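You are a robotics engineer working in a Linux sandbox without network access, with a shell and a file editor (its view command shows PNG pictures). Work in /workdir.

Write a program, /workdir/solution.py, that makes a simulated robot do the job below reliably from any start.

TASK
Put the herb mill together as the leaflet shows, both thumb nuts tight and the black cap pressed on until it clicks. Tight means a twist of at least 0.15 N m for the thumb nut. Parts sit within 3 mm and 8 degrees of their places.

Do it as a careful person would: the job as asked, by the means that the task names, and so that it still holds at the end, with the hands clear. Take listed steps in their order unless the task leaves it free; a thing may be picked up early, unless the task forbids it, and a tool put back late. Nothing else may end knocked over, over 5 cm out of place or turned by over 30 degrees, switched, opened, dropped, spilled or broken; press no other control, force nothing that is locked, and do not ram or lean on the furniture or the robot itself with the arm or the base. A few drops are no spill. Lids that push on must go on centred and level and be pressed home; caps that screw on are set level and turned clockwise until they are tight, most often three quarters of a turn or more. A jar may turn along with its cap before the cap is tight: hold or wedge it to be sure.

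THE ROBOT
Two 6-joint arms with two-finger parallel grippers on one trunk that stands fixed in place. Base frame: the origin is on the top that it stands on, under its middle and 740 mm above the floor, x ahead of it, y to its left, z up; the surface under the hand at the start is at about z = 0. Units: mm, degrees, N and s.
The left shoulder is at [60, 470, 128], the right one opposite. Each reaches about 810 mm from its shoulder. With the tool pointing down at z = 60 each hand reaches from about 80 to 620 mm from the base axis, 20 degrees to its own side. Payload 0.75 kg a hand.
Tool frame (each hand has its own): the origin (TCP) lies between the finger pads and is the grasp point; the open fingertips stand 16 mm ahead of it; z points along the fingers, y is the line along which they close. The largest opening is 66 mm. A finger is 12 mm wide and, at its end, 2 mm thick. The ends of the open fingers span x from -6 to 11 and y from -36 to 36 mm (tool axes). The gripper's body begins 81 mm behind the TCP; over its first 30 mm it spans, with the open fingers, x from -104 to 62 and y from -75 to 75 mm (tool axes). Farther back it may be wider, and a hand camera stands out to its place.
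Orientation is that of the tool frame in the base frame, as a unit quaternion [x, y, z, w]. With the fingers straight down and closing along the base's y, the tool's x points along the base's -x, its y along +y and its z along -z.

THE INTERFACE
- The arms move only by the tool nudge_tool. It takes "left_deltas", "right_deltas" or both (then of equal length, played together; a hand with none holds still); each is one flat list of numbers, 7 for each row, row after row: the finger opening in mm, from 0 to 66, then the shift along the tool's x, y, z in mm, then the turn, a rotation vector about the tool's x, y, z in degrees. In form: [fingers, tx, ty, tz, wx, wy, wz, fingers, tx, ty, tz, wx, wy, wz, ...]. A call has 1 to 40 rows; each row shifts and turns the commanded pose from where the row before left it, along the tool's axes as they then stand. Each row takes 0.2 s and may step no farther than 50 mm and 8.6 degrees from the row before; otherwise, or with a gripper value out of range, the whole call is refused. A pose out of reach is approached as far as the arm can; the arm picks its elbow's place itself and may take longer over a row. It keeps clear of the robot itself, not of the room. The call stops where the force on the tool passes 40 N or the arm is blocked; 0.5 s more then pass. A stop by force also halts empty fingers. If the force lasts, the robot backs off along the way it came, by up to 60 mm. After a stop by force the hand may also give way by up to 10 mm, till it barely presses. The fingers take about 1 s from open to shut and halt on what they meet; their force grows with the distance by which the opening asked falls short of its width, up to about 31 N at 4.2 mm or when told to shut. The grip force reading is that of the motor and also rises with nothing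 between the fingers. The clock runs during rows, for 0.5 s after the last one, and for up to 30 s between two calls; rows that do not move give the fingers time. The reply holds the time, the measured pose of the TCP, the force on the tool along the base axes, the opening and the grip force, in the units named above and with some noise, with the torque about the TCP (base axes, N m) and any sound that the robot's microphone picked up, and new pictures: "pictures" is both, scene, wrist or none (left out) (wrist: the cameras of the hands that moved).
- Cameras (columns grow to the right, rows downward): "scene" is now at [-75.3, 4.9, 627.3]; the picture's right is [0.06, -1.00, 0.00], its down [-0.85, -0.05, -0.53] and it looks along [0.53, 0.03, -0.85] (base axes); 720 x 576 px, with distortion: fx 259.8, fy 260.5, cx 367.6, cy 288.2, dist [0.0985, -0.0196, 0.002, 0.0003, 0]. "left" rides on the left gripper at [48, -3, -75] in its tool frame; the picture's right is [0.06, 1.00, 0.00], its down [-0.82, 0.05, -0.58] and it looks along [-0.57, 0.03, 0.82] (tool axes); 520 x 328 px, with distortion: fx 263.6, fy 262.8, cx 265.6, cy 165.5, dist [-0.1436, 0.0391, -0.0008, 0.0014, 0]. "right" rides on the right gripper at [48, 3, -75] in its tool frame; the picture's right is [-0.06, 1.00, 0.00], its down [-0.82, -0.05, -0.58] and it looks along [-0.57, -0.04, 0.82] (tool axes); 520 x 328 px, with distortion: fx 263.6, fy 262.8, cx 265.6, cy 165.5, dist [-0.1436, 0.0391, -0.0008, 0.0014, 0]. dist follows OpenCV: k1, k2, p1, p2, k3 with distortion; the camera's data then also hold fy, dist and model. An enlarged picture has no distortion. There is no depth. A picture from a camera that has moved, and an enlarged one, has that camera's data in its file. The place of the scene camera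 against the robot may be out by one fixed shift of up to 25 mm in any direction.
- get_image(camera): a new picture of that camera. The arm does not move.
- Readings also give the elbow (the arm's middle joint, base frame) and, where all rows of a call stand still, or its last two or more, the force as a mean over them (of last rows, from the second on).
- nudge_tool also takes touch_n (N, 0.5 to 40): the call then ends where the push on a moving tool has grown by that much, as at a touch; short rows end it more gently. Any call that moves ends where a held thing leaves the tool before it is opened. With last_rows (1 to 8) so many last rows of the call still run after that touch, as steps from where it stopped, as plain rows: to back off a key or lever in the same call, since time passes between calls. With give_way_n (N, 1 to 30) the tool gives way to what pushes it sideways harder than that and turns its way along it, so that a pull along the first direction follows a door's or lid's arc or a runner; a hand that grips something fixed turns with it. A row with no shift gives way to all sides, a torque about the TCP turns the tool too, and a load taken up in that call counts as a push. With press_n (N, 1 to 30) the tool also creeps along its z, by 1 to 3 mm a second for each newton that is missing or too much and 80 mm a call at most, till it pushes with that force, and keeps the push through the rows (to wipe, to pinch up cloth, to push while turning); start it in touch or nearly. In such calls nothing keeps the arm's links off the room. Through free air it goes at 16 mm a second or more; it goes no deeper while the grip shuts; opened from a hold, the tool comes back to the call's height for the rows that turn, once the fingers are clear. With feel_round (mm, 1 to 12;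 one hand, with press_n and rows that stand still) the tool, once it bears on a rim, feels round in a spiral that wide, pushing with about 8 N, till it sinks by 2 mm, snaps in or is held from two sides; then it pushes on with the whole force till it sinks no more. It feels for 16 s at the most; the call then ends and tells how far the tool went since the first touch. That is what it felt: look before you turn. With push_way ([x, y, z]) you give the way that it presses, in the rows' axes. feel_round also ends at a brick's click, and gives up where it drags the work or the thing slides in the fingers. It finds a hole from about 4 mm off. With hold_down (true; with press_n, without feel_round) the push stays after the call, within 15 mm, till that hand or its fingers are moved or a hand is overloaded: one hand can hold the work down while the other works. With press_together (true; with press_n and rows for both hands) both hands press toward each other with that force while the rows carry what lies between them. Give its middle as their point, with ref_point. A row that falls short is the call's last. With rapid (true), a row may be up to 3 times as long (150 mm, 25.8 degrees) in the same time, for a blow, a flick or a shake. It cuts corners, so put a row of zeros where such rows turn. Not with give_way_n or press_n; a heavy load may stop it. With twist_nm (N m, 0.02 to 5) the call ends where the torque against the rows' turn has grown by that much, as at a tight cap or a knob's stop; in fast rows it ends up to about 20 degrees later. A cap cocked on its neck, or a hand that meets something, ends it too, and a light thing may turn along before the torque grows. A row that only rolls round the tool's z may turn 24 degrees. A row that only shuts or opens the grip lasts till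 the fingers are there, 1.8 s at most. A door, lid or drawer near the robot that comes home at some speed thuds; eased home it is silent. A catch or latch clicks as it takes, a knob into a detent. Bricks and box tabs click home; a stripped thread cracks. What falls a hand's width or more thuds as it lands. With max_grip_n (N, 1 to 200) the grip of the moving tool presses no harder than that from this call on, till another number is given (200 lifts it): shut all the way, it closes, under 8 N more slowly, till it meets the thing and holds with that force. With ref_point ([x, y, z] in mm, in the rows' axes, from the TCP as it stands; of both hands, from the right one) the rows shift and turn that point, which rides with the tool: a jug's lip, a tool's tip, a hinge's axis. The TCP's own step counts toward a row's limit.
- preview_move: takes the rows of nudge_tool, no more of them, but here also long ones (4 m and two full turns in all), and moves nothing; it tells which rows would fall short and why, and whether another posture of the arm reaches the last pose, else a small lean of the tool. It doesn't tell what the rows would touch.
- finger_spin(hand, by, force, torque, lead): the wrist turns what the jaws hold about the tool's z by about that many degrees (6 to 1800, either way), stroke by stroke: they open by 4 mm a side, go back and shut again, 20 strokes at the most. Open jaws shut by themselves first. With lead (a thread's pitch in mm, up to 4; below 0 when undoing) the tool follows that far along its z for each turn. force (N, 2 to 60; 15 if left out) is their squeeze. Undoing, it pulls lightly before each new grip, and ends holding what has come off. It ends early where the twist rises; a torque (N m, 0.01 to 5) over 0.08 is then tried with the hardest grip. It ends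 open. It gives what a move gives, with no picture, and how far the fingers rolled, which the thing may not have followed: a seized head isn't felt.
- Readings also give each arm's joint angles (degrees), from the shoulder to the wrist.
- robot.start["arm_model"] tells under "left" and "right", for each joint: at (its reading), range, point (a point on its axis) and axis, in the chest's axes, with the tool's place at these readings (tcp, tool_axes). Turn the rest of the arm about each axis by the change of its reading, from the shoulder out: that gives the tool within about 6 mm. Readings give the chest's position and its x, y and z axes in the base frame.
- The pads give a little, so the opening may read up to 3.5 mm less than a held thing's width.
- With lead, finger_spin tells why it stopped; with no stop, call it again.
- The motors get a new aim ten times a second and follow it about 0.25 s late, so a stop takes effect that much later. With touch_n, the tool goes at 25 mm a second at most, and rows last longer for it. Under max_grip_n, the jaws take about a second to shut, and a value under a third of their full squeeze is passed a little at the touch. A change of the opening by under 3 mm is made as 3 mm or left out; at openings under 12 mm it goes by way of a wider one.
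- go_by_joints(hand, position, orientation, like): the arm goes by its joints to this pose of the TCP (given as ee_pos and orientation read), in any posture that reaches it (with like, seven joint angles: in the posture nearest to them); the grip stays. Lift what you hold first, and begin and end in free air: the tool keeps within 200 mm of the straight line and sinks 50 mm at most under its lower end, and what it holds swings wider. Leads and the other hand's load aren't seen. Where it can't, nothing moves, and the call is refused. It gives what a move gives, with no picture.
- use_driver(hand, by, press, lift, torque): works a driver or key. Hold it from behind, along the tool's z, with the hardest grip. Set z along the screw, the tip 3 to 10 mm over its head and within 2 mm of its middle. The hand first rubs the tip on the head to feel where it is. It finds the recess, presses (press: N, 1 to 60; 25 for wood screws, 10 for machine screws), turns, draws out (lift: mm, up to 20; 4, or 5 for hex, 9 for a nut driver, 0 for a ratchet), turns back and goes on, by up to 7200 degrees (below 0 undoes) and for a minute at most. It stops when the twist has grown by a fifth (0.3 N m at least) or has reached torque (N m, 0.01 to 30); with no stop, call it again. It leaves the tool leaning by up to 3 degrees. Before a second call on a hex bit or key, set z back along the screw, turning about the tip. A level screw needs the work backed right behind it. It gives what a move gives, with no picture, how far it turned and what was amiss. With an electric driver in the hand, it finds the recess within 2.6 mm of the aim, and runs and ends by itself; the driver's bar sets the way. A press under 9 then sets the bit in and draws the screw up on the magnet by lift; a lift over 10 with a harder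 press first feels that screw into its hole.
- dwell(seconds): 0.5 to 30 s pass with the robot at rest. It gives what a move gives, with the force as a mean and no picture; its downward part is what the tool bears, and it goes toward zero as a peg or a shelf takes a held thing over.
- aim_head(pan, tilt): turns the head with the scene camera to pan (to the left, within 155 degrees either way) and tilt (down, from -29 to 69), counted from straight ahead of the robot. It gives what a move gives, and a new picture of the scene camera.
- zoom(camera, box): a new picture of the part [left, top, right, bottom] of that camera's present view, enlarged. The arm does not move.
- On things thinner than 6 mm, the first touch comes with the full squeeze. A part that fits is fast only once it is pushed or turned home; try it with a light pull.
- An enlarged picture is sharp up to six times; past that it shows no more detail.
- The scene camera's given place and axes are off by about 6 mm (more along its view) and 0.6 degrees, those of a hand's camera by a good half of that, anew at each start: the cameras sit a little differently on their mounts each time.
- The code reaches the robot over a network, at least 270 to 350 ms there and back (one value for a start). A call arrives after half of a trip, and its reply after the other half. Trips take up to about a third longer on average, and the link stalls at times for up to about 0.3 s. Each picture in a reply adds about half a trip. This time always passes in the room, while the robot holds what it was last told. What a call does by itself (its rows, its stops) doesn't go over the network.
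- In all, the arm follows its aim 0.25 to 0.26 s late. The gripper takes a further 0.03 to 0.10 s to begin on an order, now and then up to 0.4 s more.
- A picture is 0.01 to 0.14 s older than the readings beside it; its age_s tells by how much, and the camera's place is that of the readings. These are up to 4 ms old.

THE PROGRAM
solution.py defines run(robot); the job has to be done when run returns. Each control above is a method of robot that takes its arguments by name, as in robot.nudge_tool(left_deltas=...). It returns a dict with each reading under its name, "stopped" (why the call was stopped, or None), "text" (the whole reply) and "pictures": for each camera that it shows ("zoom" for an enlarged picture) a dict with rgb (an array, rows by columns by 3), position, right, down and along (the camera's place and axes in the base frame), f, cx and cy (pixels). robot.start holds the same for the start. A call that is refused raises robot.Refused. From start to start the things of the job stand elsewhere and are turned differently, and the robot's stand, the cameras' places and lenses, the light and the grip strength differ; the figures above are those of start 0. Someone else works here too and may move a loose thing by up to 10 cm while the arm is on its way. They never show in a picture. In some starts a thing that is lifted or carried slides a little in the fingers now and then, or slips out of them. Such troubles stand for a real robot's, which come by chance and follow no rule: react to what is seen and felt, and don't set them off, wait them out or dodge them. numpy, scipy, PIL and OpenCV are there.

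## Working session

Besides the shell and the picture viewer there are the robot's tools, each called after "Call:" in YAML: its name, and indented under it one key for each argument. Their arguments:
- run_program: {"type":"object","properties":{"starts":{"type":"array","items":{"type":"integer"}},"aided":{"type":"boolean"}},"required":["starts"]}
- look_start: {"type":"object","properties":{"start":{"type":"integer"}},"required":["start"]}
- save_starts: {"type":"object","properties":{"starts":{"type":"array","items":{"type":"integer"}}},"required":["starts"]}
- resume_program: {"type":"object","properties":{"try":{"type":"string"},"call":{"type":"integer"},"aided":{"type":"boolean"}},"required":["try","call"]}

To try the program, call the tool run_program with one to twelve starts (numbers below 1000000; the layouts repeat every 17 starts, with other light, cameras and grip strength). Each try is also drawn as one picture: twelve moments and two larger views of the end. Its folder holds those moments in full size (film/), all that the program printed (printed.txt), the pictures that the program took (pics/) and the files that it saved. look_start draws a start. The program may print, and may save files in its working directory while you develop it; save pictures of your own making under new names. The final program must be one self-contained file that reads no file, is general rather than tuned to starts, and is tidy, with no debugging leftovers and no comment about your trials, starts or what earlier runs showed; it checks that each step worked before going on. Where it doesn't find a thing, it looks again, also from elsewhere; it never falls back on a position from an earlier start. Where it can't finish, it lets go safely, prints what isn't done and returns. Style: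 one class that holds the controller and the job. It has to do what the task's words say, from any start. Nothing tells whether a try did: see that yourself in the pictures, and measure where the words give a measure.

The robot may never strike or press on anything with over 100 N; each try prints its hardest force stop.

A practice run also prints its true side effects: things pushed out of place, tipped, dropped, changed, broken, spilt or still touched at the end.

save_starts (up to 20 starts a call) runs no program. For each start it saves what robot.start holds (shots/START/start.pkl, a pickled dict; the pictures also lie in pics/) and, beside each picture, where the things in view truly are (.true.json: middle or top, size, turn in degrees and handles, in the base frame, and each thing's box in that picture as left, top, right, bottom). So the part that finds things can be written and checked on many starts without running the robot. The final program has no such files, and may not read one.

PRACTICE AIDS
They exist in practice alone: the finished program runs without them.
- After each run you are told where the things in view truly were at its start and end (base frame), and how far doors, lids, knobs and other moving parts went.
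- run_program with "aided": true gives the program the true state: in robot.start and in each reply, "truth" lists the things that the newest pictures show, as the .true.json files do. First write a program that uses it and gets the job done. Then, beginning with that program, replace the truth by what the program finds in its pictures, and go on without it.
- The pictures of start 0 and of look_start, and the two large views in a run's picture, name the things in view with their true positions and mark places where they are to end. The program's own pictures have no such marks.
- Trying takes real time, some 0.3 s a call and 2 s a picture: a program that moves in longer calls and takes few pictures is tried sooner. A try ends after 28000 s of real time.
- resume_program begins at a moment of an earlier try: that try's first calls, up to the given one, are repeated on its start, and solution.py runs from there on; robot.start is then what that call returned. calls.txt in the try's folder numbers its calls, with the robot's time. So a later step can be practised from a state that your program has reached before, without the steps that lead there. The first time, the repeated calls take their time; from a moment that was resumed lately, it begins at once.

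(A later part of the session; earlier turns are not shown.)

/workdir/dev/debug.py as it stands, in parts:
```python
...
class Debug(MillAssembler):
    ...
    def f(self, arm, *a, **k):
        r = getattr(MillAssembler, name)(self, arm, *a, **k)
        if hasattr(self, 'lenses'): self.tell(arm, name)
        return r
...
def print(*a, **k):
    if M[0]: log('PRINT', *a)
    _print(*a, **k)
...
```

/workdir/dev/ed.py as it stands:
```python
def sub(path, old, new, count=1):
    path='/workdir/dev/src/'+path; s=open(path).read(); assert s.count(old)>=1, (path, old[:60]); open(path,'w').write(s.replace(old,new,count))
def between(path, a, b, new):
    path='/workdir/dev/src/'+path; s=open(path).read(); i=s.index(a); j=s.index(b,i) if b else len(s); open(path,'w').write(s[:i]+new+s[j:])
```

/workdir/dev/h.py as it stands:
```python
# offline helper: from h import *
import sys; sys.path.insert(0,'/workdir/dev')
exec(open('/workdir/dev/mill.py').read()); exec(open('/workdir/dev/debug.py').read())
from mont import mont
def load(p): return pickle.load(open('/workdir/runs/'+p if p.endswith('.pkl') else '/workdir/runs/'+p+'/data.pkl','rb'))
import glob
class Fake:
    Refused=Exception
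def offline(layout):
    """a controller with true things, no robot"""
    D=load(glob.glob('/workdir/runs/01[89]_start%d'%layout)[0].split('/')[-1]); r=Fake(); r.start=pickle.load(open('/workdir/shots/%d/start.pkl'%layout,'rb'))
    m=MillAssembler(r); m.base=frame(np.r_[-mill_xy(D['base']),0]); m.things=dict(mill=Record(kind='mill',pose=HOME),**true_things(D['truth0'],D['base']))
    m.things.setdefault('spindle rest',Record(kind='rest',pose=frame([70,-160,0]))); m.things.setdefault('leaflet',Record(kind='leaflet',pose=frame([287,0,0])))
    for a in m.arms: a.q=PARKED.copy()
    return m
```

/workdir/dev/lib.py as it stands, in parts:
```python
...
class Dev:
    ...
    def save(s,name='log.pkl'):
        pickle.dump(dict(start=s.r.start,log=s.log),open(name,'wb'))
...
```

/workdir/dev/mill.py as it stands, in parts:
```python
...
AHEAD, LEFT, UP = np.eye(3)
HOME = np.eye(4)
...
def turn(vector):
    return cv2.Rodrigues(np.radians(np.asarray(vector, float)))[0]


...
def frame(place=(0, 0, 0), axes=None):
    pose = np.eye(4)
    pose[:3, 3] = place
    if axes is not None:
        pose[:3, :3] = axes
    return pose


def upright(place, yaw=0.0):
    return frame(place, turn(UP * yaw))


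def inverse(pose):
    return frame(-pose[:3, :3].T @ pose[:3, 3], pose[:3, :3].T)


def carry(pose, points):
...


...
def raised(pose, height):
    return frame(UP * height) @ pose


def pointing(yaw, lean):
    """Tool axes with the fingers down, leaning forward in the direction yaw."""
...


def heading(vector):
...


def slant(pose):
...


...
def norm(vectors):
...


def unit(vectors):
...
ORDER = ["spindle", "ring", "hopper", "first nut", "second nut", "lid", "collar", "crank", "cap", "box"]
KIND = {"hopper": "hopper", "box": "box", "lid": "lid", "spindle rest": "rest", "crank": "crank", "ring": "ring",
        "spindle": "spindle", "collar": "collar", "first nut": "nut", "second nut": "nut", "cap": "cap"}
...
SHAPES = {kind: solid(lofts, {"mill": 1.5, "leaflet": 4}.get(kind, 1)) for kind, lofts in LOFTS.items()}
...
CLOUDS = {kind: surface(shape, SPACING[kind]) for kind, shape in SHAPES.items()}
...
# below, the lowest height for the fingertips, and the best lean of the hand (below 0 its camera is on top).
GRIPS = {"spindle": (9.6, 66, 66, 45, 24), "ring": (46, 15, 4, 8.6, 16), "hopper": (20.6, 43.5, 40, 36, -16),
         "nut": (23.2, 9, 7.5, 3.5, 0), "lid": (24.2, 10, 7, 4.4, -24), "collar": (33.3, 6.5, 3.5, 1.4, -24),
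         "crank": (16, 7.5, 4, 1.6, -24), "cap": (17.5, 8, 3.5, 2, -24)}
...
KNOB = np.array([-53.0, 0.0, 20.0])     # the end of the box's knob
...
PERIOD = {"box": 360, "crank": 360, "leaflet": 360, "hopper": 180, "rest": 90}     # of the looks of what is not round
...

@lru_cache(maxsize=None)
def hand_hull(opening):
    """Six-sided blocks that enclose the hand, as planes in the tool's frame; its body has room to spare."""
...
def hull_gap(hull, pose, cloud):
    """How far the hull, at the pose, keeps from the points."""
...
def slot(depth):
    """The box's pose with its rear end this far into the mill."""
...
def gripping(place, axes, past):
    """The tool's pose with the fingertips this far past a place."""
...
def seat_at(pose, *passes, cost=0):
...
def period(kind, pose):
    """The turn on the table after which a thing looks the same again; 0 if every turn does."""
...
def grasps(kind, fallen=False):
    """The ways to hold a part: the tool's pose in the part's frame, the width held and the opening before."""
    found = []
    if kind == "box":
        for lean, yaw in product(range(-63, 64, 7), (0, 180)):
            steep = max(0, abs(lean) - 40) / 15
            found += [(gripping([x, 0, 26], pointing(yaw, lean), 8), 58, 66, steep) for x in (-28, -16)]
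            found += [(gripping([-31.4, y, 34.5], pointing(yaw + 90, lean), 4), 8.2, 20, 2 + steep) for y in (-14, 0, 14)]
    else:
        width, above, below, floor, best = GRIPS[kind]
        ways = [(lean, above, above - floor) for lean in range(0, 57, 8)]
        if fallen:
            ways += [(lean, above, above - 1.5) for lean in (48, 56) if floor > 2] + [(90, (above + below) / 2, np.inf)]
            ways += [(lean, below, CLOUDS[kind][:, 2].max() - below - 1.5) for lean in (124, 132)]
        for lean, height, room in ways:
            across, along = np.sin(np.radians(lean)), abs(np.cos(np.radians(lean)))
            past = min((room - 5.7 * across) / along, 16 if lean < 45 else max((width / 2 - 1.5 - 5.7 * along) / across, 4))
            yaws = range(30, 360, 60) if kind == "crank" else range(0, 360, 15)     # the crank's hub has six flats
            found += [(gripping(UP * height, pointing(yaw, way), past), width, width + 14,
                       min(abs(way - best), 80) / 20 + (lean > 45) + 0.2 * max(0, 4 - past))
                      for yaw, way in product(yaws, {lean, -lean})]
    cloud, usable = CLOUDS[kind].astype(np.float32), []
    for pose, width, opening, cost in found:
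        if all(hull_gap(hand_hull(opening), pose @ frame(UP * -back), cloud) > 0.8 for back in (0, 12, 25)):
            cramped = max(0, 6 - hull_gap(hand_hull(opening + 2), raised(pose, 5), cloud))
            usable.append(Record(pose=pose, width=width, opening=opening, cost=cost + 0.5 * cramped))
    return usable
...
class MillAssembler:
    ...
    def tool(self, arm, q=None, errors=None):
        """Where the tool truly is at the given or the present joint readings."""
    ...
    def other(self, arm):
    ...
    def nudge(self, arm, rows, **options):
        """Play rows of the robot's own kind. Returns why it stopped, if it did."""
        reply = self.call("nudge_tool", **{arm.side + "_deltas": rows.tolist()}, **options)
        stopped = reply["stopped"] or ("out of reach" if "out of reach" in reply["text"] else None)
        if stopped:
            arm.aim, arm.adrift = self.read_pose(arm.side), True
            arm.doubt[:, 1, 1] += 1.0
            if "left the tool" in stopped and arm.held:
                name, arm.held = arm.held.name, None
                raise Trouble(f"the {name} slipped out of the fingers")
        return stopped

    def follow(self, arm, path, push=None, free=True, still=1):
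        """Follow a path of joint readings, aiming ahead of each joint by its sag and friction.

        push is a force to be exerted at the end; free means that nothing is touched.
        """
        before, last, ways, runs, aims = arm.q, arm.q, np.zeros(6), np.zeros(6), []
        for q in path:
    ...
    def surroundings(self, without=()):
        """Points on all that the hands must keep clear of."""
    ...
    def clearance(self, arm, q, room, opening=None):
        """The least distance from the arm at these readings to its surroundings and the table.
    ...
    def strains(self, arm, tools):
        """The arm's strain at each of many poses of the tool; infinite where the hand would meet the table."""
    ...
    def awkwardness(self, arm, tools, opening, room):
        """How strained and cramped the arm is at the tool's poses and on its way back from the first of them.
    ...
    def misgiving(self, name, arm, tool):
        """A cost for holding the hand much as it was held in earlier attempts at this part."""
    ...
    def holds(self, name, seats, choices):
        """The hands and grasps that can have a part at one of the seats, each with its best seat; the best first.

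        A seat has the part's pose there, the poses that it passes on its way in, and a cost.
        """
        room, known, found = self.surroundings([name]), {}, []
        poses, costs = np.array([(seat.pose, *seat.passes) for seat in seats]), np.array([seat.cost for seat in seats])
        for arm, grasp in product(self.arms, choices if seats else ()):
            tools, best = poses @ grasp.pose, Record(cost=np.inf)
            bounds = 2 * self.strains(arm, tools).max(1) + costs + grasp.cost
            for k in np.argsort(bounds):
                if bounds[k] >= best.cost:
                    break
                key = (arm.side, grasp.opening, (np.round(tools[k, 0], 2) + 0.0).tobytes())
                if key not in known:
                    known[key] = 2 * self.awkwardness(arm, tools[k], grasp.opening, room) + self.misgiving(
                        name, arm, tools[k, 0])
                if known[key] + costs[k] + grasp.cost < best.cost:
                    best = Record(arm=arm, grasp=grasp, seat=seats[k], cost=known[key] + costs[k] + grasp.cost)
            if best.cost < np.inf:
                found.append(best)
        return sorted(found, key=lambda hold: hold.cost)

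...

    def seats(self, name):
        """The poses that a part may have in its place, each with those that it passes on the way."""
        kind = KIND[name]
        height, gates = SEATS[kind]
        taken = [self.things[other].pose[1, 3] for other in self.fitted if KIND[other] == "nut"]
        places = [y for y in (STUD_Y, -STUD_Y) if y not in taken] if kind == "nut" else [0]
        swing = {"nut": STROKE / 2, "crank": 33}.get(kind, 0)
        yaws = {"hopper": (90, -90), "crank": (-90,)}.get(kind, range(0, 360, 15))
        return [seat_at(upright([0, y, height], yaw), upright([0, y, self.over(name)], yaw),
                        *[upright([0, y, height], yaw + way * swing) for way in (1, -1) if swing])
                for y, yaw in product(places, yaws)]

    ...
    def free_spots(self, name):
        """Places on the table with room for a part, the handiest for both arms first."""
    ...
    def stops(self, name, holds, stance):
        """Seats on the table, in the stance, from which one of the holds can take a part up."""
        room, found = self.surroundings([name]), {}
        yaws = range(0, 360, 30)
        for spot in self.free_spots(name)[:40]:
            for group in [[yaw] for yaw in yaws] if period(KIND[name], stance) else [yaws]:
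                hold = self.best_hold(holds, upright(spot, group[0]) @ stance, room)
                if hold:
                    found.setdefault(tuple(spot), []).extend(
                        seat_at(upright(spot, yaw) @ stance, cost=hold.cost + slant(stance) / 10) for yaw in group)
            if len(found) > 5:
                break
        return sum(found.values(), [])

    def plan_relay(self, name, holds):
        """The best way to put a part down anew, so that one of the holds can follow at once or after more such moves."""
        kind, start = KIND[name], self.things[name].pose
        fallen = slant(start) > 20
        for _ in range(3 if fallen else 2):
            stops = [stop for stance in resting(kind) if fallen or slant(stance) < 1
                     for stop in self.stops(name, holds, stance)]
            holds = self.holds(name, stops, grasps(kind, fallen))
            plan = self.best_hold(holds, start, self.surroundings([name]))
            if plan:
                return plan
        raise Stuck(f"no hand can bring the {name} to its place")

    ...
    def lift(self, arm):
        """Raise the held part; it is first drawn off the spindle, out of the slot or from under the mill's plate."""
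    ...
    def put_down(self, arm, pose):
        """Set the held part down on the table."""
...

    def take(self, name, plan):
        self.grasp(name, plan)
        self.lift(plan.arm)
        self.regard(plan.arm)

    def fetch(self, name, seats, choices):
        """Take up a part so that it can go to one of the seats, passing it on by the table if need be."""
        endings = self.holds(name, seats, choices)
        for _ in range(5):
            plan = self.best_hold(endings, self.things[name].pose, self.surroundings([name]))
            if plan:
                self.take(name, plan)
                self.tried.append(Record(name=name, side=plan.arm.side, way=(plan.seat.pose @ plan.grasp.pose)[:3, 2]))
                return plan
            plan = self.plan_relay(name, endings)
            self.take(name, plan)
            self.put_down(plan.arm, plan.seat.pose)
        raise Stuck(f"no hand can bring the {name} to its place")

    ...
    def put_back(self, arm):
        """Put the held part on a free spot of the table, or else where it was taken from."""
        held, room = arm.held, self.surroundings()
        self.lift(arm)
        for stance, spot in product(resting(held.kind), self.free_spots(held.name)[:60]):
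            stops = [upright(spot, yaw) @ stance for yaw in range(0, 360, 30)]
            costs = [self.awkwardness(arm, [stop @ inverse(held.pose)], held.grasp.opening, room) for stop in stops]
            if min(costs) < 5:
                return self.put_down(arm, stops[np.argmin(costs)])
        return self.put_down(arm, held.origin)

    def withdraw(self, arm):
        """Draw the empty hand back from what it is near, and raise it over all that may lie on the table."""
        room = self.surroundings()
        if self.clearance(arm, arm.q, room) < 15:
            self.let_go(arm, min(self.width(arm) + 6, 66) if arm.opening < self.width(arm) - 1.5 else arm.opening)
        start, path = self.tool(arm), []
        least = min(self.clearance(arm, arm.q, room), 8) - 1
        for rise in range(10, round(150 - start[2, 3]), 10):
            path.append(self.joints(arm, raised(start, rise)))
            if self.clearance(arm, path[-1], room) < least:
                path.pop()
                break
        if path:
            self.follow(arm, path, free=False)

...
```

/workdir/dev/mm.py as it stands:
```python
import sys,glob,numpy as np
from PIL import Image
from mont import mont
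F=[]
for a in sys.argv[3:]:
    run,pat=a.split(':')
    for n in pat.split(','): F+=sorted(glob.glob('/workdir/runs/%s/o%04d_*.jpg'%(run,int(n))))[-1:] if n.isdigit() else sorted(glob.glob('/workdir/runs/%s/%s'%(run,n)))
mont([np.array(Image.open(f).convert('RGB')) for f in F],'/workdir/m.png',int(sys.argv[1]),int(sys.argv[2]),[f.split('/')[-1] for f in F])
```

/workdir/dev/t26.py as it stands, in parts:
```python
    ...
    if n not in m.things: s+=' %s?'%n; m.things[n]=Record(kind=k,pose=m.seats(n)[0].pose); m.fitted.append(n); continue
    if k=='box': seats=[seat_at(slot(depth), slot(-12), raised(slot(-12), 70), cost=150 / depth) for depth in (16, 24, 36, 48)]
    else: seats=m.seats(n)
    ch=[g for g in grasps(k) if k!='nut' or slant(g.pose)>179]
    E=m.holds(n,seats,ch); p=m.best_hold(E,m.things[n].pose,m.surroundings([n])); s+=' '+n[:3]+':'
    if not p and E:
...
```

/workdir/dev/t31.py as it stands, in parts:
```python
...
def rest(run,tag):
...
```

```bash
cd /workdir/dev; cp -r src src_046; python3 - <<'E'
from ed import *
between('20_shapes.py','@lru_cache(maxsize=None)\ndef stances','        if all(hull_gap(hand_hull(opening), pose','''def twins(kind):
    """The turns about its own axis that leave a round part as it is."""
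    return np.array([HOME] if kind in PERIOD else [upright([0, 0, 0], yaw) for yaw in range(0, 360, 15)])


@lru_cache(maxsize=None)
def stances(kind):
    """The poses in which a part can rest on the table and that look unlike each other, the upright one first."""
    found, cloud = [HOME], CLOUDS[kind]
    faces = np.unique(ConvexHull(SHAPES[kind].faces.reshape(-1, 3)).equations.round(4), axis=0)
    heights = -(faces[:, :3] @ cloud.mean(0) + faces[:, 3])
    for face, height in sorted(zip(faces, heights), key=lambda entry: entry[1]):
        foot, down = cloud.mean(0) + height * face[:3], unit(face[:3])
        if kind not in PERIOD:
            down = np.array([norm(down[:2]), 0, down[2]])
        axes = turn([0, 180 - slant(frame(axes=np.tile(down, (3, 1)))), 0]) @ turn(UP * -heading(down))
        if np.all(faces[:, :3] @ foot + faces[:, 3] < 0.02) and all(axes[2] @ other[2, :3] < 0.95 for other in found):
            found.append(frame(UP * -(cloud @ axes[2]).min(), axes))
    return [stance for stance in found if stance[2, 3] < 54 and (kind != "collar" or slant(stance) < 170)]


def resting(kind):
    """The stances that are steady enough to put a part down in."""
    return [stance for stance in stances(kind) if (slant(stance) < 1 and kind != "spindle") or 70 < slant(stance) < 100]


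def box_grasps(fallen):
    """Grasps across the box, and on its front wall."""
    for lean, yaw in product(range(-175, 176, 7), (0, 180)):
        steep = max(0, min(abs(lean), 180 - abs(lean)) - 40) / 15
        if abs(lean) < 65:
            yield from ((gripping([x, 0, 26], pointing(yaw, lean), 8), 58, 66, steep) for x in (-28, -16))
            yield from ((gripping([-31.4, y, 34.5], pointing(yaw + 90, lean), 4), 8.2, 20, 2 + steep) for y in (-14, 0, 14))
        elif fallen:
            yield gripping([-16, 0, 12], pointing(yaw, lean), 6), 58, 66, steep


def round_grasps(kind, fallen):
    """Grasps across a part's axis; to right a fallen part, also from its side and from below."""
    width, above, below, floor, best = GRIPS[kind]
    ways = [(lean, width, above, above - floor) for lean in range(0, 57, 8)]
    if fallen:
        ways += [(lean, width, above, above - 1.5) for lean in (48, 56) if floor > 2]
        ways += [(90, width, (above + below) / 2, np.inf)]
        ways += [(lean, 56.2 if kind == "hopper" else width, below, min(CLOUDS[kind][:, 2].max() - below - 1.5, 9))
                 for lean in (116, 124, 132, 140)]
    yaws = {"crank": range(30, 360, 60), "hopper": range(0, 360, 15)}.get(kind, [0])    # the crank's hub has six flats
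    for (lean, width, height, room), yaw in product(ways, yaws):
        across, along = np.sin(np.radians(lean)), abs(np.cos(np.radians(lean)))
        past = min((room - 5.7 * across) / along, 16 if lean < 45 else max((width / 2 - 1.5 - 5.7 * along) / across, 4))
        for way in {lean, -lean}:
            yield (gripping(UP * height, pointing(yaw, way), past), width, min(width + 14, 66),
                   min(abs(way - best), 80) / 20 + (lean > 45) + 0.2 * max(0, 4 - past))


@lru_cache(maxsize=None)
def grasps(kind, fallen=False):
    """The ways to hold a part: the tool's pose in the part's frame, the width held and the opening before."""
    cloud, usable = CLOUDS[kind].astype(np.float32), []
    for pose, width, opening, cost in box_grasps(fallen) if kind == "box" else round_grasps(kind, fallen):
''')
sub('20_shapes.py','"hopper": (20.6, 43.5, 40, 36, -16)','"hopper": (20.6, 43.5, 6, 36, -16)')
between('70_handling.py','        room, known, found = self.surroundings([name]), {}, []','    def seats(self','''        room, found = self.surroundings([name]), []
        poses, costs = np.array([(seat.pose, *seat.passes) for seat in seats]), np.array([seat.cost for seat in seats])
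        for arm, grasp in product(self.arms, choices if seats else ()):
            tools, best = poses @ grasp.pose, Record(cost=np.inf)
            bounds = 2 * self.strains(arm, tools).max(1) + costs + grasp.cost
            for k in np.argsort(bounds):
                if bounds[k] >= best.cost:
                    break
                cost = (2 * self.awkwardness(arm, tools[k], grasp.opening, room) + costs[k] + grasp.cost
                        + self.misgiving(name, arm, tools[k, 0]))
                if cost < best.cost:
                    best = Record(arm=arm, grasp=grasp, seat=seats[k], cost=cost)
            if best.cost < np.inf:
                found.append(best)
        return sorted(found, key=lambda hold: hold.cost)

    def best_hold(self, name, holds, pose, room):
        """The best of the holds that also suits the part in this pose, or in one just like it; or None."""
        starts, best = pose @ twins(KIND[name]), Record(cost=np.inf)
        bounds = np.array([self.strains(hold.arm, starts @ hold.grasp.pose) + hold.cost for hold in holds])
        for k in np.argsort(bounds, None):
            if bounds.flat[k] >= best.cost:
                break
            hold, start = holds[k // len(starts)], starts[k % len(starts)]
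            cost = hold.cost + self.awkwardness(hold.arm, [start @ hold.grasp.pose], hold.grasp.opening, room)
            if cost < best.cost:
                best = Record(arm=hold.arm, grasp=hold.grasp, start=start, seat=hold.seat, cost=cost)
        return best if best.cost < np.inf else None

''')
between('70_handling.py','        room, found = self.surroundings([name]), {}\n        yaws','    def plan_relay','''        room, found = self.surroundings([name]), {}
        for spot, yaw in product(self.free_spots(name)[:40], range(0, 360 if period(KIND[name], stance) else 1, 30)):
            pose = upright(spot, yaw) @ stance
            hold = self.best_hold(name, holds, pose, room)
            if hold:
                found.setdefault(tuple(spot), []).extend(
                    seat_at(twin, cost=hold.cost + slant(stance) / 10) for twin in pose @ twins(KIND[name]))
            if len(found) > 6:
                break
        return sum(found.values(), [])

''')
sub('70_handling.py','plan = self.best_hold(holds, start,','plan = self.best_hold(name, holds, start,')
sub('70_handling.py','plan = self.best_hold(endings,','plan = self.best_hold(name, endings,')
sub('70_handling.py','''    def take(self, name, plan):
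''','''    def take(self, name, plan):
        self.things[name].pose = plan.start
''')
between('90_run.py','        held, room = arm.held, self.surroundings()','    def withdraw','''        held = arm.held
        self.lift(arm)
        grasp = Record(pose=inverse(held.pose), opening=held.grasp.opening, cost=0)
        stops = [seat_at(upright(spot, yaw) @ stance @ twin, cost=rank / 10 + slant(stance) / 10)
                 for stance in resting(held.kind) for rank, spot in enumerate(self.free_spots(held.name)[:60])
                 for yaw in range(0, 360 if period(held.kind, stance) else 1, 30) for twin in twins(held.kind)]
        poses = [hold.seat.pose for hold in self.holds(held.name, stops, [grasp]) if hold.arm is arm]
        self.put_down(arm, poses[0] if poses else held.origin)

''')
E
sed -i 's/m.best_hold(E,/m.best_hold(n,E,/g; s/raised(slot(-12), 70)/raised(slot(-12), 30)/' t26.py
python3 build.py x9; grep -n "if all(hull_gap" -B3 -A6 mill.py
cat > t32.py <<'E'
from h import *
import random
L=int(sys.argv[1]); rng=np.random.default_rng(L)
m=offline(L)
def endings(n):
    k=KIND[n]
    seats=[seat_at(slot(depth), slot(-12), raised(slot(-12), 30), cost=150 / depth) for depth in (16, 24, 36, 48)] if k=='box' else m.seats(n)
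    return m.holds(n,seats,[g for g in grasps(k) if k!='nut' or slant(g.pose)>179])
for n in ORDER:
    k=KIND[n]; E=endings(n); home=m.things[n].pose
    if n!='second nut' and (len(sys.argv)<3 or k in sys.argv[2:]):
      for st in stances(k)[1:]:
        m.things[n].pose=upright(home[:3,3]*[1,1,0],rng.uniform(0,360))@st; s='%s t%.0f at %s:'%(n,slant(st),home[:2,3].round()); t=time.time()
        try:
            for _ in range(5):
                p=m.best_hold(n,E,m.things[n].pose,m.surroundings([n])); done=p
                p=p or m.plan_relay(n,E); s+=' %s%.0f(w%.0f,c%.0f)->t%.0f'%(p.arm.side[0],180-slant(p.grasp.pose),p.grasp.width,p.cost,slant(p.seat.pose)); m.things[n].pose=p.seat.pose
                if done: s+=' DONE'; break
        except Stuck: s+=' STUCK'
        print(s,'%.0fs'%(time.time()-t),flush=True)
    m.things[n].pose=E[0].seat.pose; m.fitted.append(n)
E
(python3 t32.py 4 > a.txt 2>&1 &) ; python3 t32.py 5 > b.txt 2>&1; sleep 20; cat a.txt b.txt
```

```text
410-    """The ways to hold a part: the tool's pose in the part's frame, the width held and the opening before."""
411-    cloud, usable = CLOUDS[kind].astype(np.float32), []
412-    for pose, width, opening, cost in box_grasps(fallen) if kind == "box" else round_grasps(kind, fallen):
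413:        if all(hull_gap(hand_hull(opening), pose @ frame(UP * -back), cloud) > 0.8 for back in (0, 12, 25)):
414-            cramped = max(0, 6 - hull_gap(hand_hull(opening + 2), raised(pose, 5), cloud))
415-            usable.append(Record(pose=pose, width=width, opening=opening, cost=cost + 0.5 * cramped))
416-    return usable
417-# ----------------------------------------------------------------- vision
418-
419-def new_view(rgb, pose, f, c, dist=None):
Still running in the background as job /tmp/bash_jobs.1000/a6bc2ebbc7a1 (pid 9426).
```

```bash
cd /workdir/dev; cat a.txt b.txt
```

```text
spindle t97 at [ -52. -178.]: r90(w10,c18)->t97 r56(w10,c3)->t0 DONE 5s
ring t180 at [-152. -309.]: r132(w46,c21)->t90 l40(w46,c4)->t0 DONE 13s
ring t90 at [-152. -309.]: r40(w46,c2)->t0 DONE 0s
hopper t180 at [ 37. 383.]: STUCK 72s
hopper t77 at [ 37. 383.]: l24(w21,c4)->t0 DONE 0s
hopper t77 at [ 37. 383.]: STUCK 57s
hopper t77 at [ 37. 383.]: l32(w21,c4)->t0 DONE 0s
hopper t77 at [ 37. 383.]: STUCK 65s
first nut t180 at [  53. -290.]: r132(w23,c32)->t90 l40(w23,c14)->t0 r0(w23,c7)->t0 DONE 30s
first nut t44 at [  53. -290.]: r24(w23,c7)->t0 l0(w23,c4)->t0 DONE 11s
first nut t90 at [  53. -290.]: r40(w23,c9)->t0 l0(w23,c4)->t0 DONE 9s
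lid t180 at [ 54. 198.]: STUCK 7s
collar t90 at [-191.   -8.]: l116(w33,c20)->t90 r40(w33,c2)->t0 DONE 12s
crank t74 at [ 83. -85.]: STUCK 36s
crank t74 at [ 83. -85.]: STUCK 37s
crank t161 at [ 83. -85.]: STUCK 37s
crank t152 at [ 83. -85.]: STUCK 37s
crank t152 at [ 83. -85.]: STUCK 38s
cap t180 at [-17. 104.]: l140(w18,c40)->t90 l116(w18,c24)->t90 r56(w18,c6)->t0 DONE 49s
cap t90 at [-17. 104.]: l124(w18,c27)->t90 r56(w18,c6)->t0 DONE 13s
spindle t97 at [126. -45.]: r90(w10,c18)->t97 r56(w10,c4)->t0 DONE 5s
ring t180 at [-132.   11.]: STUCK 54s
ring t90 at [-132.   11.]: l90(w46,c23)->t90 r40(w46,c3)->t0 DONE 14s
hopper t180 at [ 96. 204.]: STUCK 55s
hopper t77 at [ 96. 204.]: l32(w21,c6)->t0 DONE 0s
hopper t77 at [ 96. 204.]: l32(w21,c4)->t0 DONE 0s
hopper t77 at [ 96. 204.]: STUCK 51s
hopper t77 at [ 96. 204.]: l32(w21,c6)->t0 DONE 0s
first nut t180 at [  35. -332.]: r140(w23,c39)->t90 r90(w23,c23)->t90 r40(w23,c8)->t0 l0(w23,c5)->t0 DONE 64s
first nut t44 at [  35. -332.]: r0(w23,c8)->t0 DONE 0s
first nut t90 at [  35. -332.]: r48(w23,c11)->t0 l0(w23,c5)->t0 DONE 10s
lid t180 at [-94. 331.]: STUCK 9s
collar t90 at [-186. -265.]: r116(w33,c23)->t90 l56(w33,c6)->t0 DONE 16s
crank t74 at [-158.  -83.]: STUCK 36s
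crank t74 at [-158.  -83.]: STUCK 37s
crank t161 at [-158.  -83.]: STUCK 37s
crank t152 at [-158.  -83.]: STUCK 37s
crank t152 at [-158.  -83.]: STUCK 36s
```

```bash
cd /workdir/runs; grep -n -A75 "PLAN box" 046_start19/log.txt | cut -c1-220 | head -90
```

```text
336:PLAN box left cost 10.8 lean 7 to [-78.   0.   7.] w 58 [array([  45.,    9.,  118.,  -10.,   52., -109.]), array([  70.,   29.,   85.,   -9.,   65., -107.])]
337- #558 inspect box q 0.94/0.61 [ -1.6 221.5  -1.4] t0.3 y20.4 | true [  0. 221.   0.] t0 y20
338- #560 inspect box q 0.95/0.61 [ -1.9 221.3  -0.2] t0.5 y20.4 | true [  0. 221.   0.] t0 y20
339- #561 settle t1349 tool [-29.2 210.6  33.3] F [0.5 0.3 1.9] Mz 0.00 w 66.0 lag [-0.3  0.  -0.5 -0.2  0.5  0.4]
340- #564 regard box q 0.94/0.60 [ -3.9 222.2  22.9] t0.3 y20.4 | true [ -1. 222.  23.] t0 y21
341- #564 regard box q 0.94/0.60 [ -3.9 222.2  22.9] t0.3 y20.4 | true [ -1. 222.  23.] t0 y21
342- #566 orient q 0.00 [0. 0. 0. 0. 0. 0.]
343- #567 bring t1364 [-113.3    1.1   16.1] t0.3 y0.2 F [ 0.  -1.4  0.9] Mz 0.09 w 57.3 lag [-0.4 -0.3 -0.1 -0.3 -0.4  0.1]
344- #568 bring t1365 [-107.3    1.6   12. ] t0.9 y0.5 F [-1.7  5.4 -0.1] Mz 0.04 w 57.3 lag [-0.3 -0.4 -1.1  0.1 -0.1 -0.2]
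345- #569 orient q 0.00 [-2.25 -3.31 -5.96  0.    0.    0.  ]
346- #570 regard box q 0.90/0.60 [-107.3    1.6   12. ] t0.8 y0.4 | true [-105.    0.   13.] t1 y1
347- #570 regard box q 0.90/0.60 [-107.3    1.6   12. ] t0.9 y0.4 | true [-105.    0.   13.] t1 y1
348- #574 settle t1371 [-109.2    0.5   10.6] t0.9 y0.1 F [ 0.5  1.3 -0.9] Mz 0.03 w 57.3 lag [-0.1 -1.2 -0.7  0.1 -0.4 -0.1]
349- #575 descend t1374 [-109.3   -0.1    6.4] t1.0 y-0.0 F [-0.6  4.5  1.9] Mz -0.04 w 57.3 lag [-0.1 -0.1 -0.8 -0.   0.1 -0. ]
350- #586 let_go t1389 tool [-110.    -2.1   88. ] F [ 0.9 -0.3 -2.5] Mz 0.06 w 66.0 lag [ 0.3 -1.9 -0.9  0.1 -0.1 -0. ]
351- #589 orient q 0.87 [0.16 0.4  0.39 0.09 0.17 0.06]
352- #589 push_home box q 0.87/0.55 [-76.6   0.6   7.9] t0.5 y0.2 | true [-76.   0.   8.] t0 y0
353- #590 settle t1402 tool [-141.7    4.9   39. ] F [ 1.5 -0.3  1.6] Mz -0.01 w 0.0 lag [ 0.4 -0.1 -0.2  0.3 -0.2 -0.2]
354- #603 push 1.2 tip [-72.9  -1.1  23.3] F [-5.3, 2.8, -2.9] q [ 72.  22. 103. -35.  38. -24.]
355- #604 push 2.4 tip [-72.6  -1.2  23.5] F [-7.9, 1.5, -3.4] q [ 72.  22. 103. -35.  38. -25.]
356- #605 push 3.6 tip [-72.1  -0.8  23.4] F [-9.2, -0.1, -1.3] q [ 72.  22. 103. -34.  38. -24.]
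357- #606 push 4.8 tip [-72.1  -1.2  23.5] F [-11.2, 1.0, -2.6] q [ 72.  22. 103. -34.  38. -25.]
358- #607 push 6.0 tip [-71.6  -1.3  23.8] F [-11.7, -0.9, -2.8] q [ 72.  22. 103. -34.  38. -25.]
359-  #609 nudge_tool stopped in row 8 (left hand): the force on the tool passed its limit at 40 N (the readings are from after the stop); the commanded pose is now the measured one
360-PRINT Attempt 1 to fit the box failed: the left arm was stopped: stopped in row 8 (left hand): the force on the tool passed its limit at 40 N (the readings are from after the stop); the commanded pose is now the meas
361-=== checkpoint trouble609 call 609 clock 1425.7 cpu 99
362-  #611 nudge_tool stopped in row 7 (left hand): the force on the tool passed its limit at 40 N (the readings are from after the stop); the commanded pose is now the measured one
363-PRINT Attempt 2 to fit the box failed: the left arm was stopped: stopped in row 7 (left hand): the force on the tool passed its limit at 40 N (the readings are from after the stop); the commanded pose is now the meas
364-=== checkpoint trouble611 call 611 clock 1429.0 cpu 99
365-  #613 nudge_tool stopped in row 7 (left hand): the force on the tool passed its limit at 40 N (the readings are from after the stop); the commanded pose is now the measured one
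366-PRINT Attempt 3 to fit the box failed: the left arm was stopped: stopped in row 7 (left hand): the force on the tool passed its limit at 40 N (the readings are from after the stop); the commanded pose is now the meas
367-=== checkpoint trouble613 call 613 clock 1432.4 cpu 99
368-  #615 nudge_tool stopped in row 7 (left hand): the force on the tool passed its limit at 40 N (the readings are from after the stop); the commanded pose is now the measured one
369-PRINT Attempt 4 to fit the box failed: the left arm was stopped: stopped in row 7 (left hand): the force on the tool passed its limit at 40 N (the readings are from after the stop); the commanded pose is now the meas
370-=== checkpoint trouble615 call 615 clock 1435.8 cpu 99
371-  #617 nudge_tool stopped in row 7 (left hand): the force on the tool passed its limit at 40 N (the readings are from after the stop); the commanded pose is now the measured one
372-PRINT Attempt 5 to fit the box failed: the left arm was stopped: stopped in row 7 (left hand): the force on the tool passed its limit at 40 N (the readings are from after the stop); the commanded pose is now the meas
373-=== checkpoint trouble617 call 617 clock 1439.1 cpu 99
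374-  #619 nudge_tool stopped in row 7 (left hand): the force on the tool passed its limit at 40 N (the readings are from after the stop); the commanded pose is now the measured one
375-PRINT Attempt 6 to fit the box failed: the left arm was stopped: stopped in row 7 (left hand): the force on the tool passed its limit at 40 N (the readings are from after the stop); the commanded pose is now the meas
376-=== checkpoint trouble619 call 619 clock 1442.5 cpu 99
377-  #621 nudge_tool stopped in row 7 (left hand): the force on the tool passed its limit at 40 N (the readings are from after the stop); the commanded pose is now the measured one
378-PRINT Attempt 7 to fit the box failed: the left arm was stopped: stopped in row 7 (left hand): the force on the tool passed its limit at 40 N (the readings are from after the stop); the commanded pose is now the meas
379-=== checkpoint trouble621 call 621 clock 1445.8 cpu 99
380-  #623 nudge_tool stopped in row 8 (left hand): the force on the tool passed its limit at 40 N (the readings are from after the stop); the commanded pose is now the measured one
381-PRINT Attempt 8 to fit the box failed: the left arm was stopped: stopped in row 8 (left hand): the force on the tool passed its limit at 40 N (the readings are from after the stop); the commanded pose is now the meas
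382-=== checkpoint trouble623 call 623 clock 1449.2 cpu 99
383-  #625 nudge_tool stopped in row 7 (left hand): the force on the tool passed its limit at 40 N (the readings are from after the stop); the commanded pose is now the measured one
384-PRINT Attempt 9 to fit the box failed: the left arm was stopped: stopped in row 7 (left hand): the force on the tool passed its limit at 40 N (the readings are from after the stop); the commanded pose is now the meas
385-PRINT Giving up: it was not possible to fit the box.
386-  #627 nudge_tool stopped in row 8 (left hand): the force on the tool passed its limit at 40 N (the readings are from after the stop); the commanded pose is now the measured one
387-PRINT Not done: box.
388-END [('mill box', [328.0, 30.0, 28.0], -92.0, 1), ('burr spindle', [350.0, 29.0, 111.0], -91.0, 1), ('burr ring', [350.0, 29.0, 78.0], -167.0, 0), ('mill hopper', [350.0, 29.0, 100.0], 90.0, 0), ('hopper lid', [349.0
```

```bash
cd /workdir/dev; grep -n "^ *60[6-9]\|^ *61[01]" ../runs/046_start19/calls.txt | cut -c1-330; ls ../runs/046_start19/film; python3 - <<'E'
from PIL import Image
import glob
fs=sorted(glob.glob('/workdir/runs/046_start19/film/*'))
print([Image.open(f).size for f in fs[-3:]])
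E
```

```text
606:606 1421.1 s nudge_tool
607:607 1422.3 s nudge_tool
608:608 1423.5 s nudge_tool
609:609 1425.7 s nudge_tool
610:610 1426.9 s nudge_tool
611:611 1429.0 s nudge_tool
00_0s.png
01_50s.png
02_108s.png
03_157s.png
04_249s.png
05_344s.png
06_528s.png
07_750s.png
08_945s.png
09_1115s.png
10_1376s.png
11_1457s.png
[(640, 400), (640, 400), (640, 400)]
```

View /workdir/runs/046_start19/film.png

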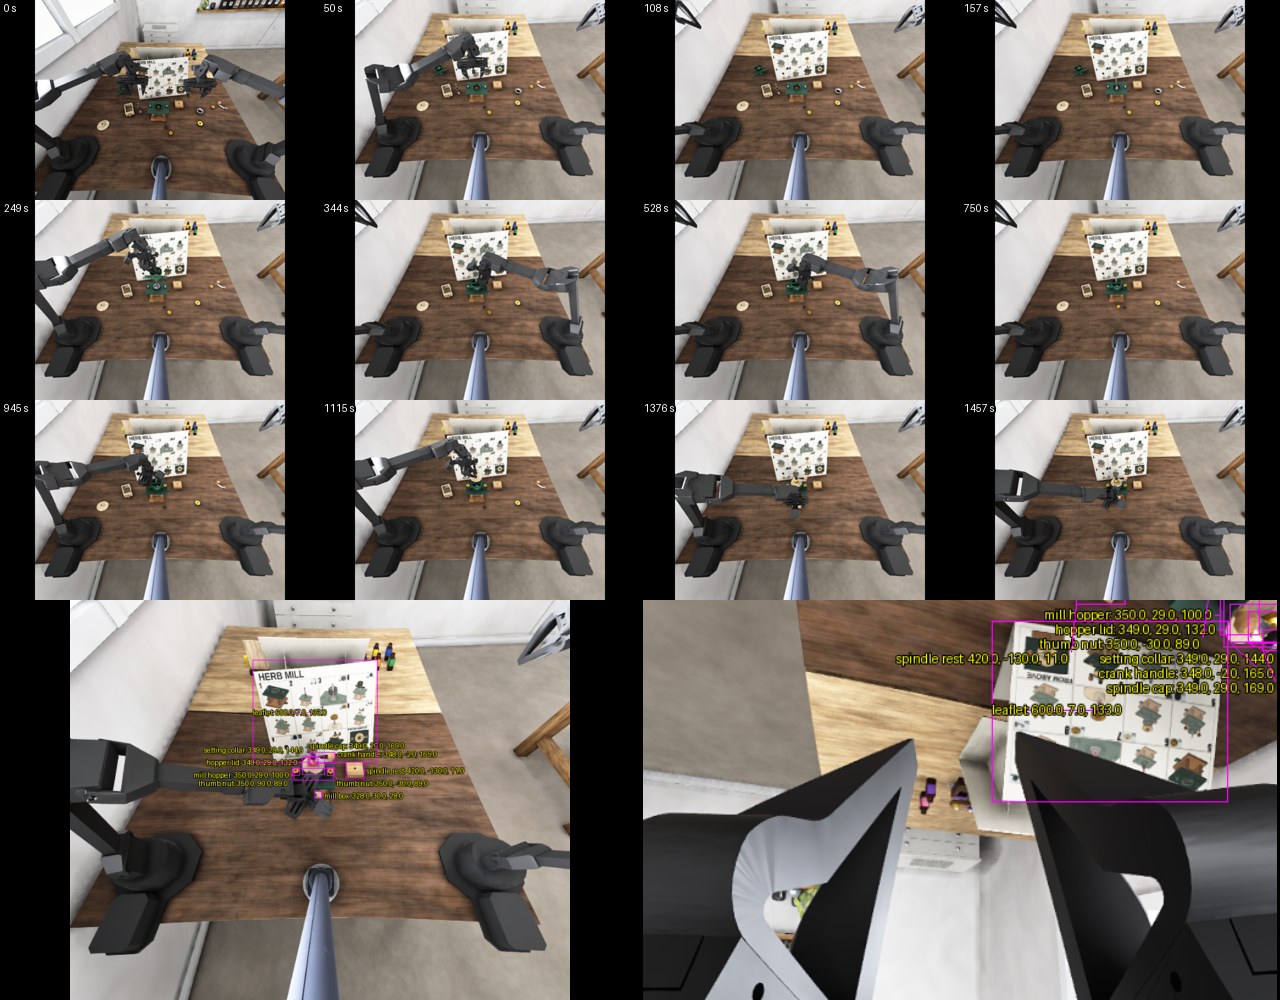

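```bash
cd /workdir/dev; cat b.txt | tail -8; tail -6 a.txt; cat > t33.py <<'E'
from t31 import *
for tag in ('590','trouble609','trouble613'):
    m=rest('046_start19',tag); a=m.arms[0]; T=m.tool(a)
    print(tag,'q',a.q.round(),'tip',carry(T,UP*16),'\n x',T[:3,0],'y',T[:3,1],'z',T[:3,2],'open',a.opening)
    for x in (-76,-14,-22): print('   knob end in tool',x,carry(inverse(T),KNOB+[x,0,7]))
    print('  gap', m.clearance(a,a.q,m.surroundings(['box']),0))
E
python3 t33.py 2>/dev/null; python3 mm.py 2 700 '/workdir/runs/046_start19/film/11*' 046_start19:589
```

```text
collar t90 at [-186. -265.]: r116(w33,c23)->t90 l56(w33,c6)->t0 DONE 16s
crank t74 at [-158.  -83.]: STUCK 36s
crank t74 at [-158.  -83.]: STUCK 37s
crank t161 at [-158.  -83.]: STUCK 37s
crank t152 at [-158.  -83.]: STUCK 37s
crank t152 at [-158.  -83.]: STUCK 36s
cap t180 at [  41. -428.]: r132(w18,c65)->t90 r116(w18,c50)->t90 l90(w18,c29)->t90 r48(w18,c7)->t0 DONE 116s
cap t90 at [  41. -428.]: r48(w18,c7)->t0 DONE 0s
crank t161 at [ 83. -85.]: STUCK 37s
crank t152 at [ 83. -85.]: STUCK 37s
crank t152 at [ 83. -85.]: STUCK 38s
cap t180 at [-17. 104.]: l140(w18,c40)->t90 l116(w18,c24)->t90 r56(w18,c6)->t0 DONE 49s
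cap t90 at [-17. 104.]: l124(w18,c27)->t90 r56(w18,c6)->t0 DONE 13s
cap t136 at [-17. 104.]: STUCK 51s
590 q [ 66.  20. 103.  17.  44. -51.] tip [-143.1    -0.42   23.96] 
 x [ 0.24  0.91 -0.34] y [ 0.97 -0.26 -0.  ] z [-0.09 -0.33 -0.94] open 0.0
   knob end in tool -76 [ 2.72 13.52 11.76]
   knob end in tool -14 [17.59 73.46  6.25]
   knob end in tool -22 [15.67 65.73  6.96]
  gap 18.922832489013672
trouble609 q [ 71.  21. 103. -29.  38. -29.] tip [-75.9    1.79  26.08] 
 x [ 0.49  0.87 -0.04] y [ 0.79 -0.42  0.45] z [ 0.38 -0.25 -0.89] open 0.0
   knob end in tool -76 [-27.68 -40.52  -4.39]
   knob end in tool -14 [ 2.78  8.16 18.98]
   knob end in tool -22 [-1.15  1.88 15.97]
  gap 9.634040832519531
trouble613 q [ 71.  21. 104. -28.  38. -30.] tip [-76.63   2.03  26.12] 
 x [ 0.51  0.86 -0.03] y [ 0.78 -0.44  0.45] z [ 0.37 -0.25 -0.89] open 0.0
   knob end in tool -76 [-28.44 -39.31  -3.84]
   knob end in tool -14 [ 3.13  8.76 19.32]
   knob end in tool -22 [-0.95  2.56 16.33]
  gap 9.718570709228516Traceback (most recent call last):
  File "/workdir/dev/mm.py", line 6, in <module>
    run,pat=a.split(':')
    ^^^^^^^
ValueError: not enough values to unpack (expected 2, got 1)
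```

View /workdir/m.png

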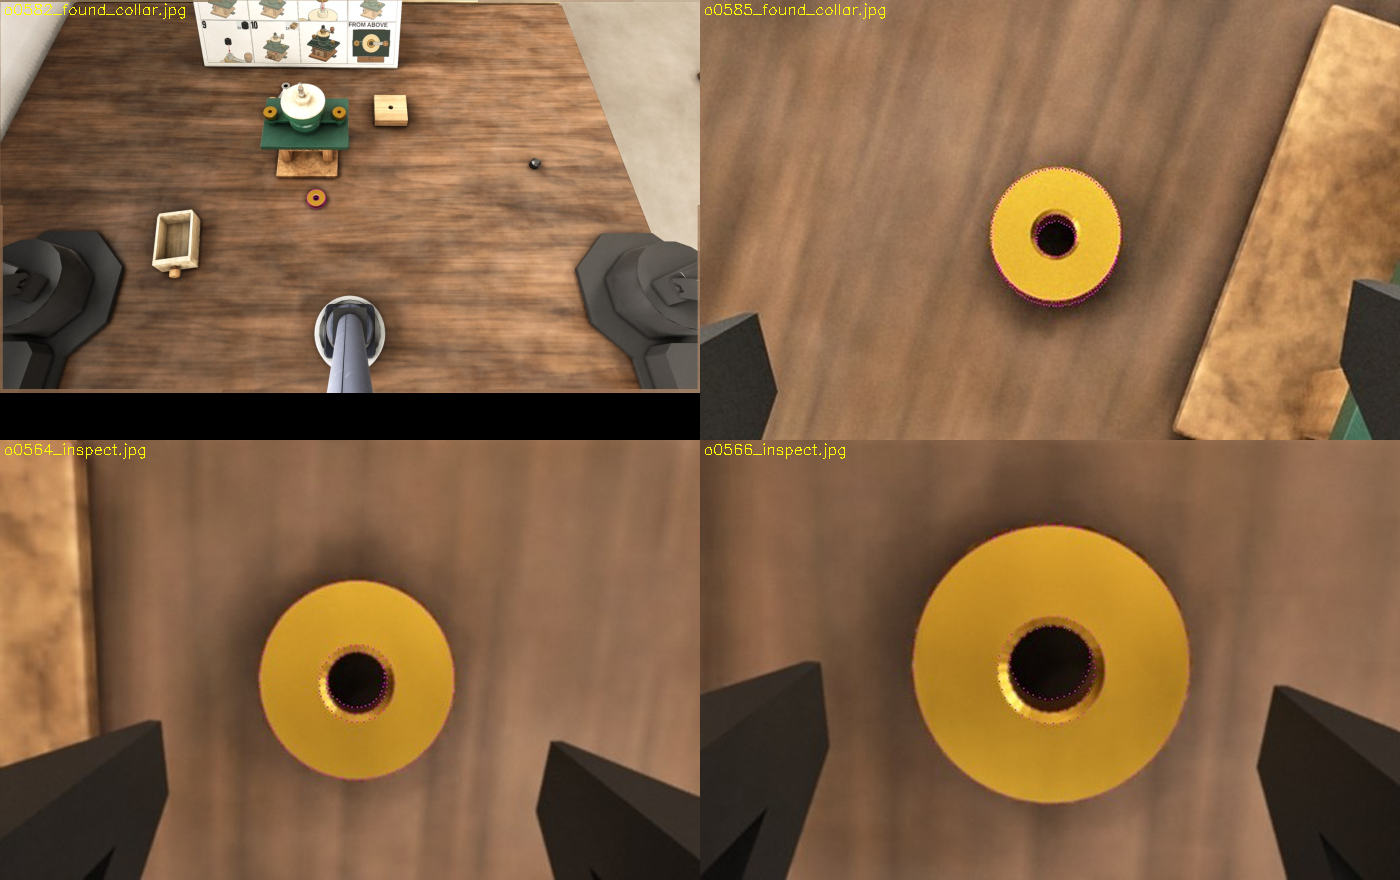

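Call:
look_start:
  start: 24

```text
clock: 0.0
left_ee_pos: [315.3, 160.6, 247.5]
left_orientation: [0.002, 1.0, 0.008, -0.006]
left_contact_force: [0.6, -0.1, -0.4]
left_ft_torque: [0.01, 0.0, -0.01]
left_gripper_width: 66.0
left_finger_force: 0.2
left_joint angles: [50.4, 9.2, 0.0, 74.6, 0.1, 97.4, 50.2]
left_elbow: [128.1, 388.1, 415.1]
right_ee_pos: [316.3, -155.0, 247.5]
right_orientation: [-0.004, 1.0, -0.008, -0.007]
right_contact_force: [0.6, -0.3, -0.6]
right_ft_torque: [0.0, -0.01, 0.0]
right_gripper_width: 66.0
right_finger_force: 0.1
right_joint angles: [50.8, 10.3, 0.0, 73.1, 0.1, 97.8, 50.4]
right_elbow: [131.0, -383.2, 413.0]
chest position: [0.0, 0.1, 128.1]
chest axes: [[1.0, -0.0002, 0.0], [0.0002, 1.0, 0.0], [0.0, 0.0, 1.0]]
head pan, tilt: [2.2, 65.2]
pictures: runs/047_start24/pics/000_scene.png, runs/047_start24/pics/000_right.png, runs/047_start24/pics/000_left.png
```

Call:
look_start:
  start: 25

```text
clock: 0.0
left_ee_pos: [286.9, 26.8, 245.5]
left_orientation: [0.004, 1.0, 0.01, -0.005]
left_contact_force: [-0.2, -0.3, 0.6]
left_ft_torque: [0.05, 0.01, -0.03]
left_gripper_width: 66.0
left_finger_force: 0.2
left_joint angles: [62.9, 35.3, 0.0, 33.8, 0.1, 112.2, 62.4]
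left_elbow: [161.0, 272.1, 337.9]
right_ee_pos: [409.6, -322.0, 247.6]
right_orientation: [0.0, 1.0, -0.004, -0.009]
right_contact_force: [-0.1, -1.2, -0.5]
right_ft_torque: [0.02, -0.02, -0.01]
right_gripper_width: 66.0
right_finger_force: 0.0
right_joint angles: [23.0, 4.9, 0.0, 80.3, 0.0, 96.0, 23.0]
right_elbow: [138.0, -437.0, 422.0]
chest position: [0.1, 0.1, 127.7]
chest axes: [[1.0, -0.0002, 0.0], [0.0002, 1.0, 0.0], [0.0, 0.0, 1.0]]
head pan, tilt: [7.9, 59.1]
pictures: runs/048_start25/pics/000_scene.png, runs/048_start25/pics/000_right.png, runs/048_start25/pics/000_left.png
```

```bash
cd /workdir/dev; cat mm.py; ls ../runs/*_start7 -d; ls ../runs/019_start7 ../runs/018_start7 2>/dev/null | head -40; python3 - <<'E'
from h import *
for L in (7,8):
    m=offline(L); print(L,m.base[:3,3],{k:t.pose[:2,3].round().tolist() for k,t in m.things.items()})
from PIL import Image
a=[Image.open(f'/workdir/runs/{r}/pics/000_{c}.png').convert('RGB') for r in ('047_start24','048_start25') for c in ('scene','left')]
im=Image.new('RGB',(1500,1152))
im.paste(a[0],(0,0)); im.paste(a[1].resize((780,492)),(720,0)); im.paste(a[2],(0,576)); im.paste(a[3].resize((780,492)),(720,576)); im.save('/workdir/m.png')
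E
```

```text
import sys,glob,numpy as np
from PIL import Image
from mont import mont
F=[]
for a in sys.argv[3:]:
    run,pat=a.split(':')
    for n in pat.split(','): F+=sorted(glob.glob('/workdir/runs/%s/o%04d_*.jpg'%(run,int(n))))[-1:] if n.isdigit() else sorted(glob.glob('/workdir/runs/%s/%s'%(run,n)))
mont([np.array(Image.open(f).convert('RGB')) for f in F],'/workdir/m.png',int(sys.argv[1]),int(sys.argv[2]),[f.split('/')[-1] for f in F])
../runs/018_start7
../runs/018_start7:
calls.txt
data.pkl
film
film.png
pics
printed.txt
solution.py
7 [-350.  -30.    0.] {'mill': [0.0, 0.0], 'box': [-135.0, 164.0], 'spindle': [11.0, 14.0], 'ring': [-190.0, -163.0], 'hopper': [20.0, 367.0], 'lid': [-148.0, 305.0], 'collar': [-48.0, -133.0], 'crank': [-123.0, -191.0], 'first nut': [186.0, -267.0], 'second nut': [-41.0, -318.0], 'cap': [71.0, -88.0], 'spindle rest': [70.0, -160.0], 'leaflet': [236.0, 98.0]}
8 [-200.  -80.    0.] {'mill': [0.0, 0.0], 'box': [-49.0, -178.0], 'spindle': [-102.0, -256.0], 'ring': [139.0, -325.0], 'hopper': [70.0, 324.0], 'lid': [-110.0, 167.0], 'collar': [-145.0, 49.0], 'crank': [41.0, -290.0], 'first nut': [67.0, -361.0], 'second nut': [-198.0, -217.0], 'cap': [57.0, -465.0], 'leaflet': [228.0, -3.0], 'spindle rest': [70.0, -160.0], 'leaflet2': [541.0, 0.0]}
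```

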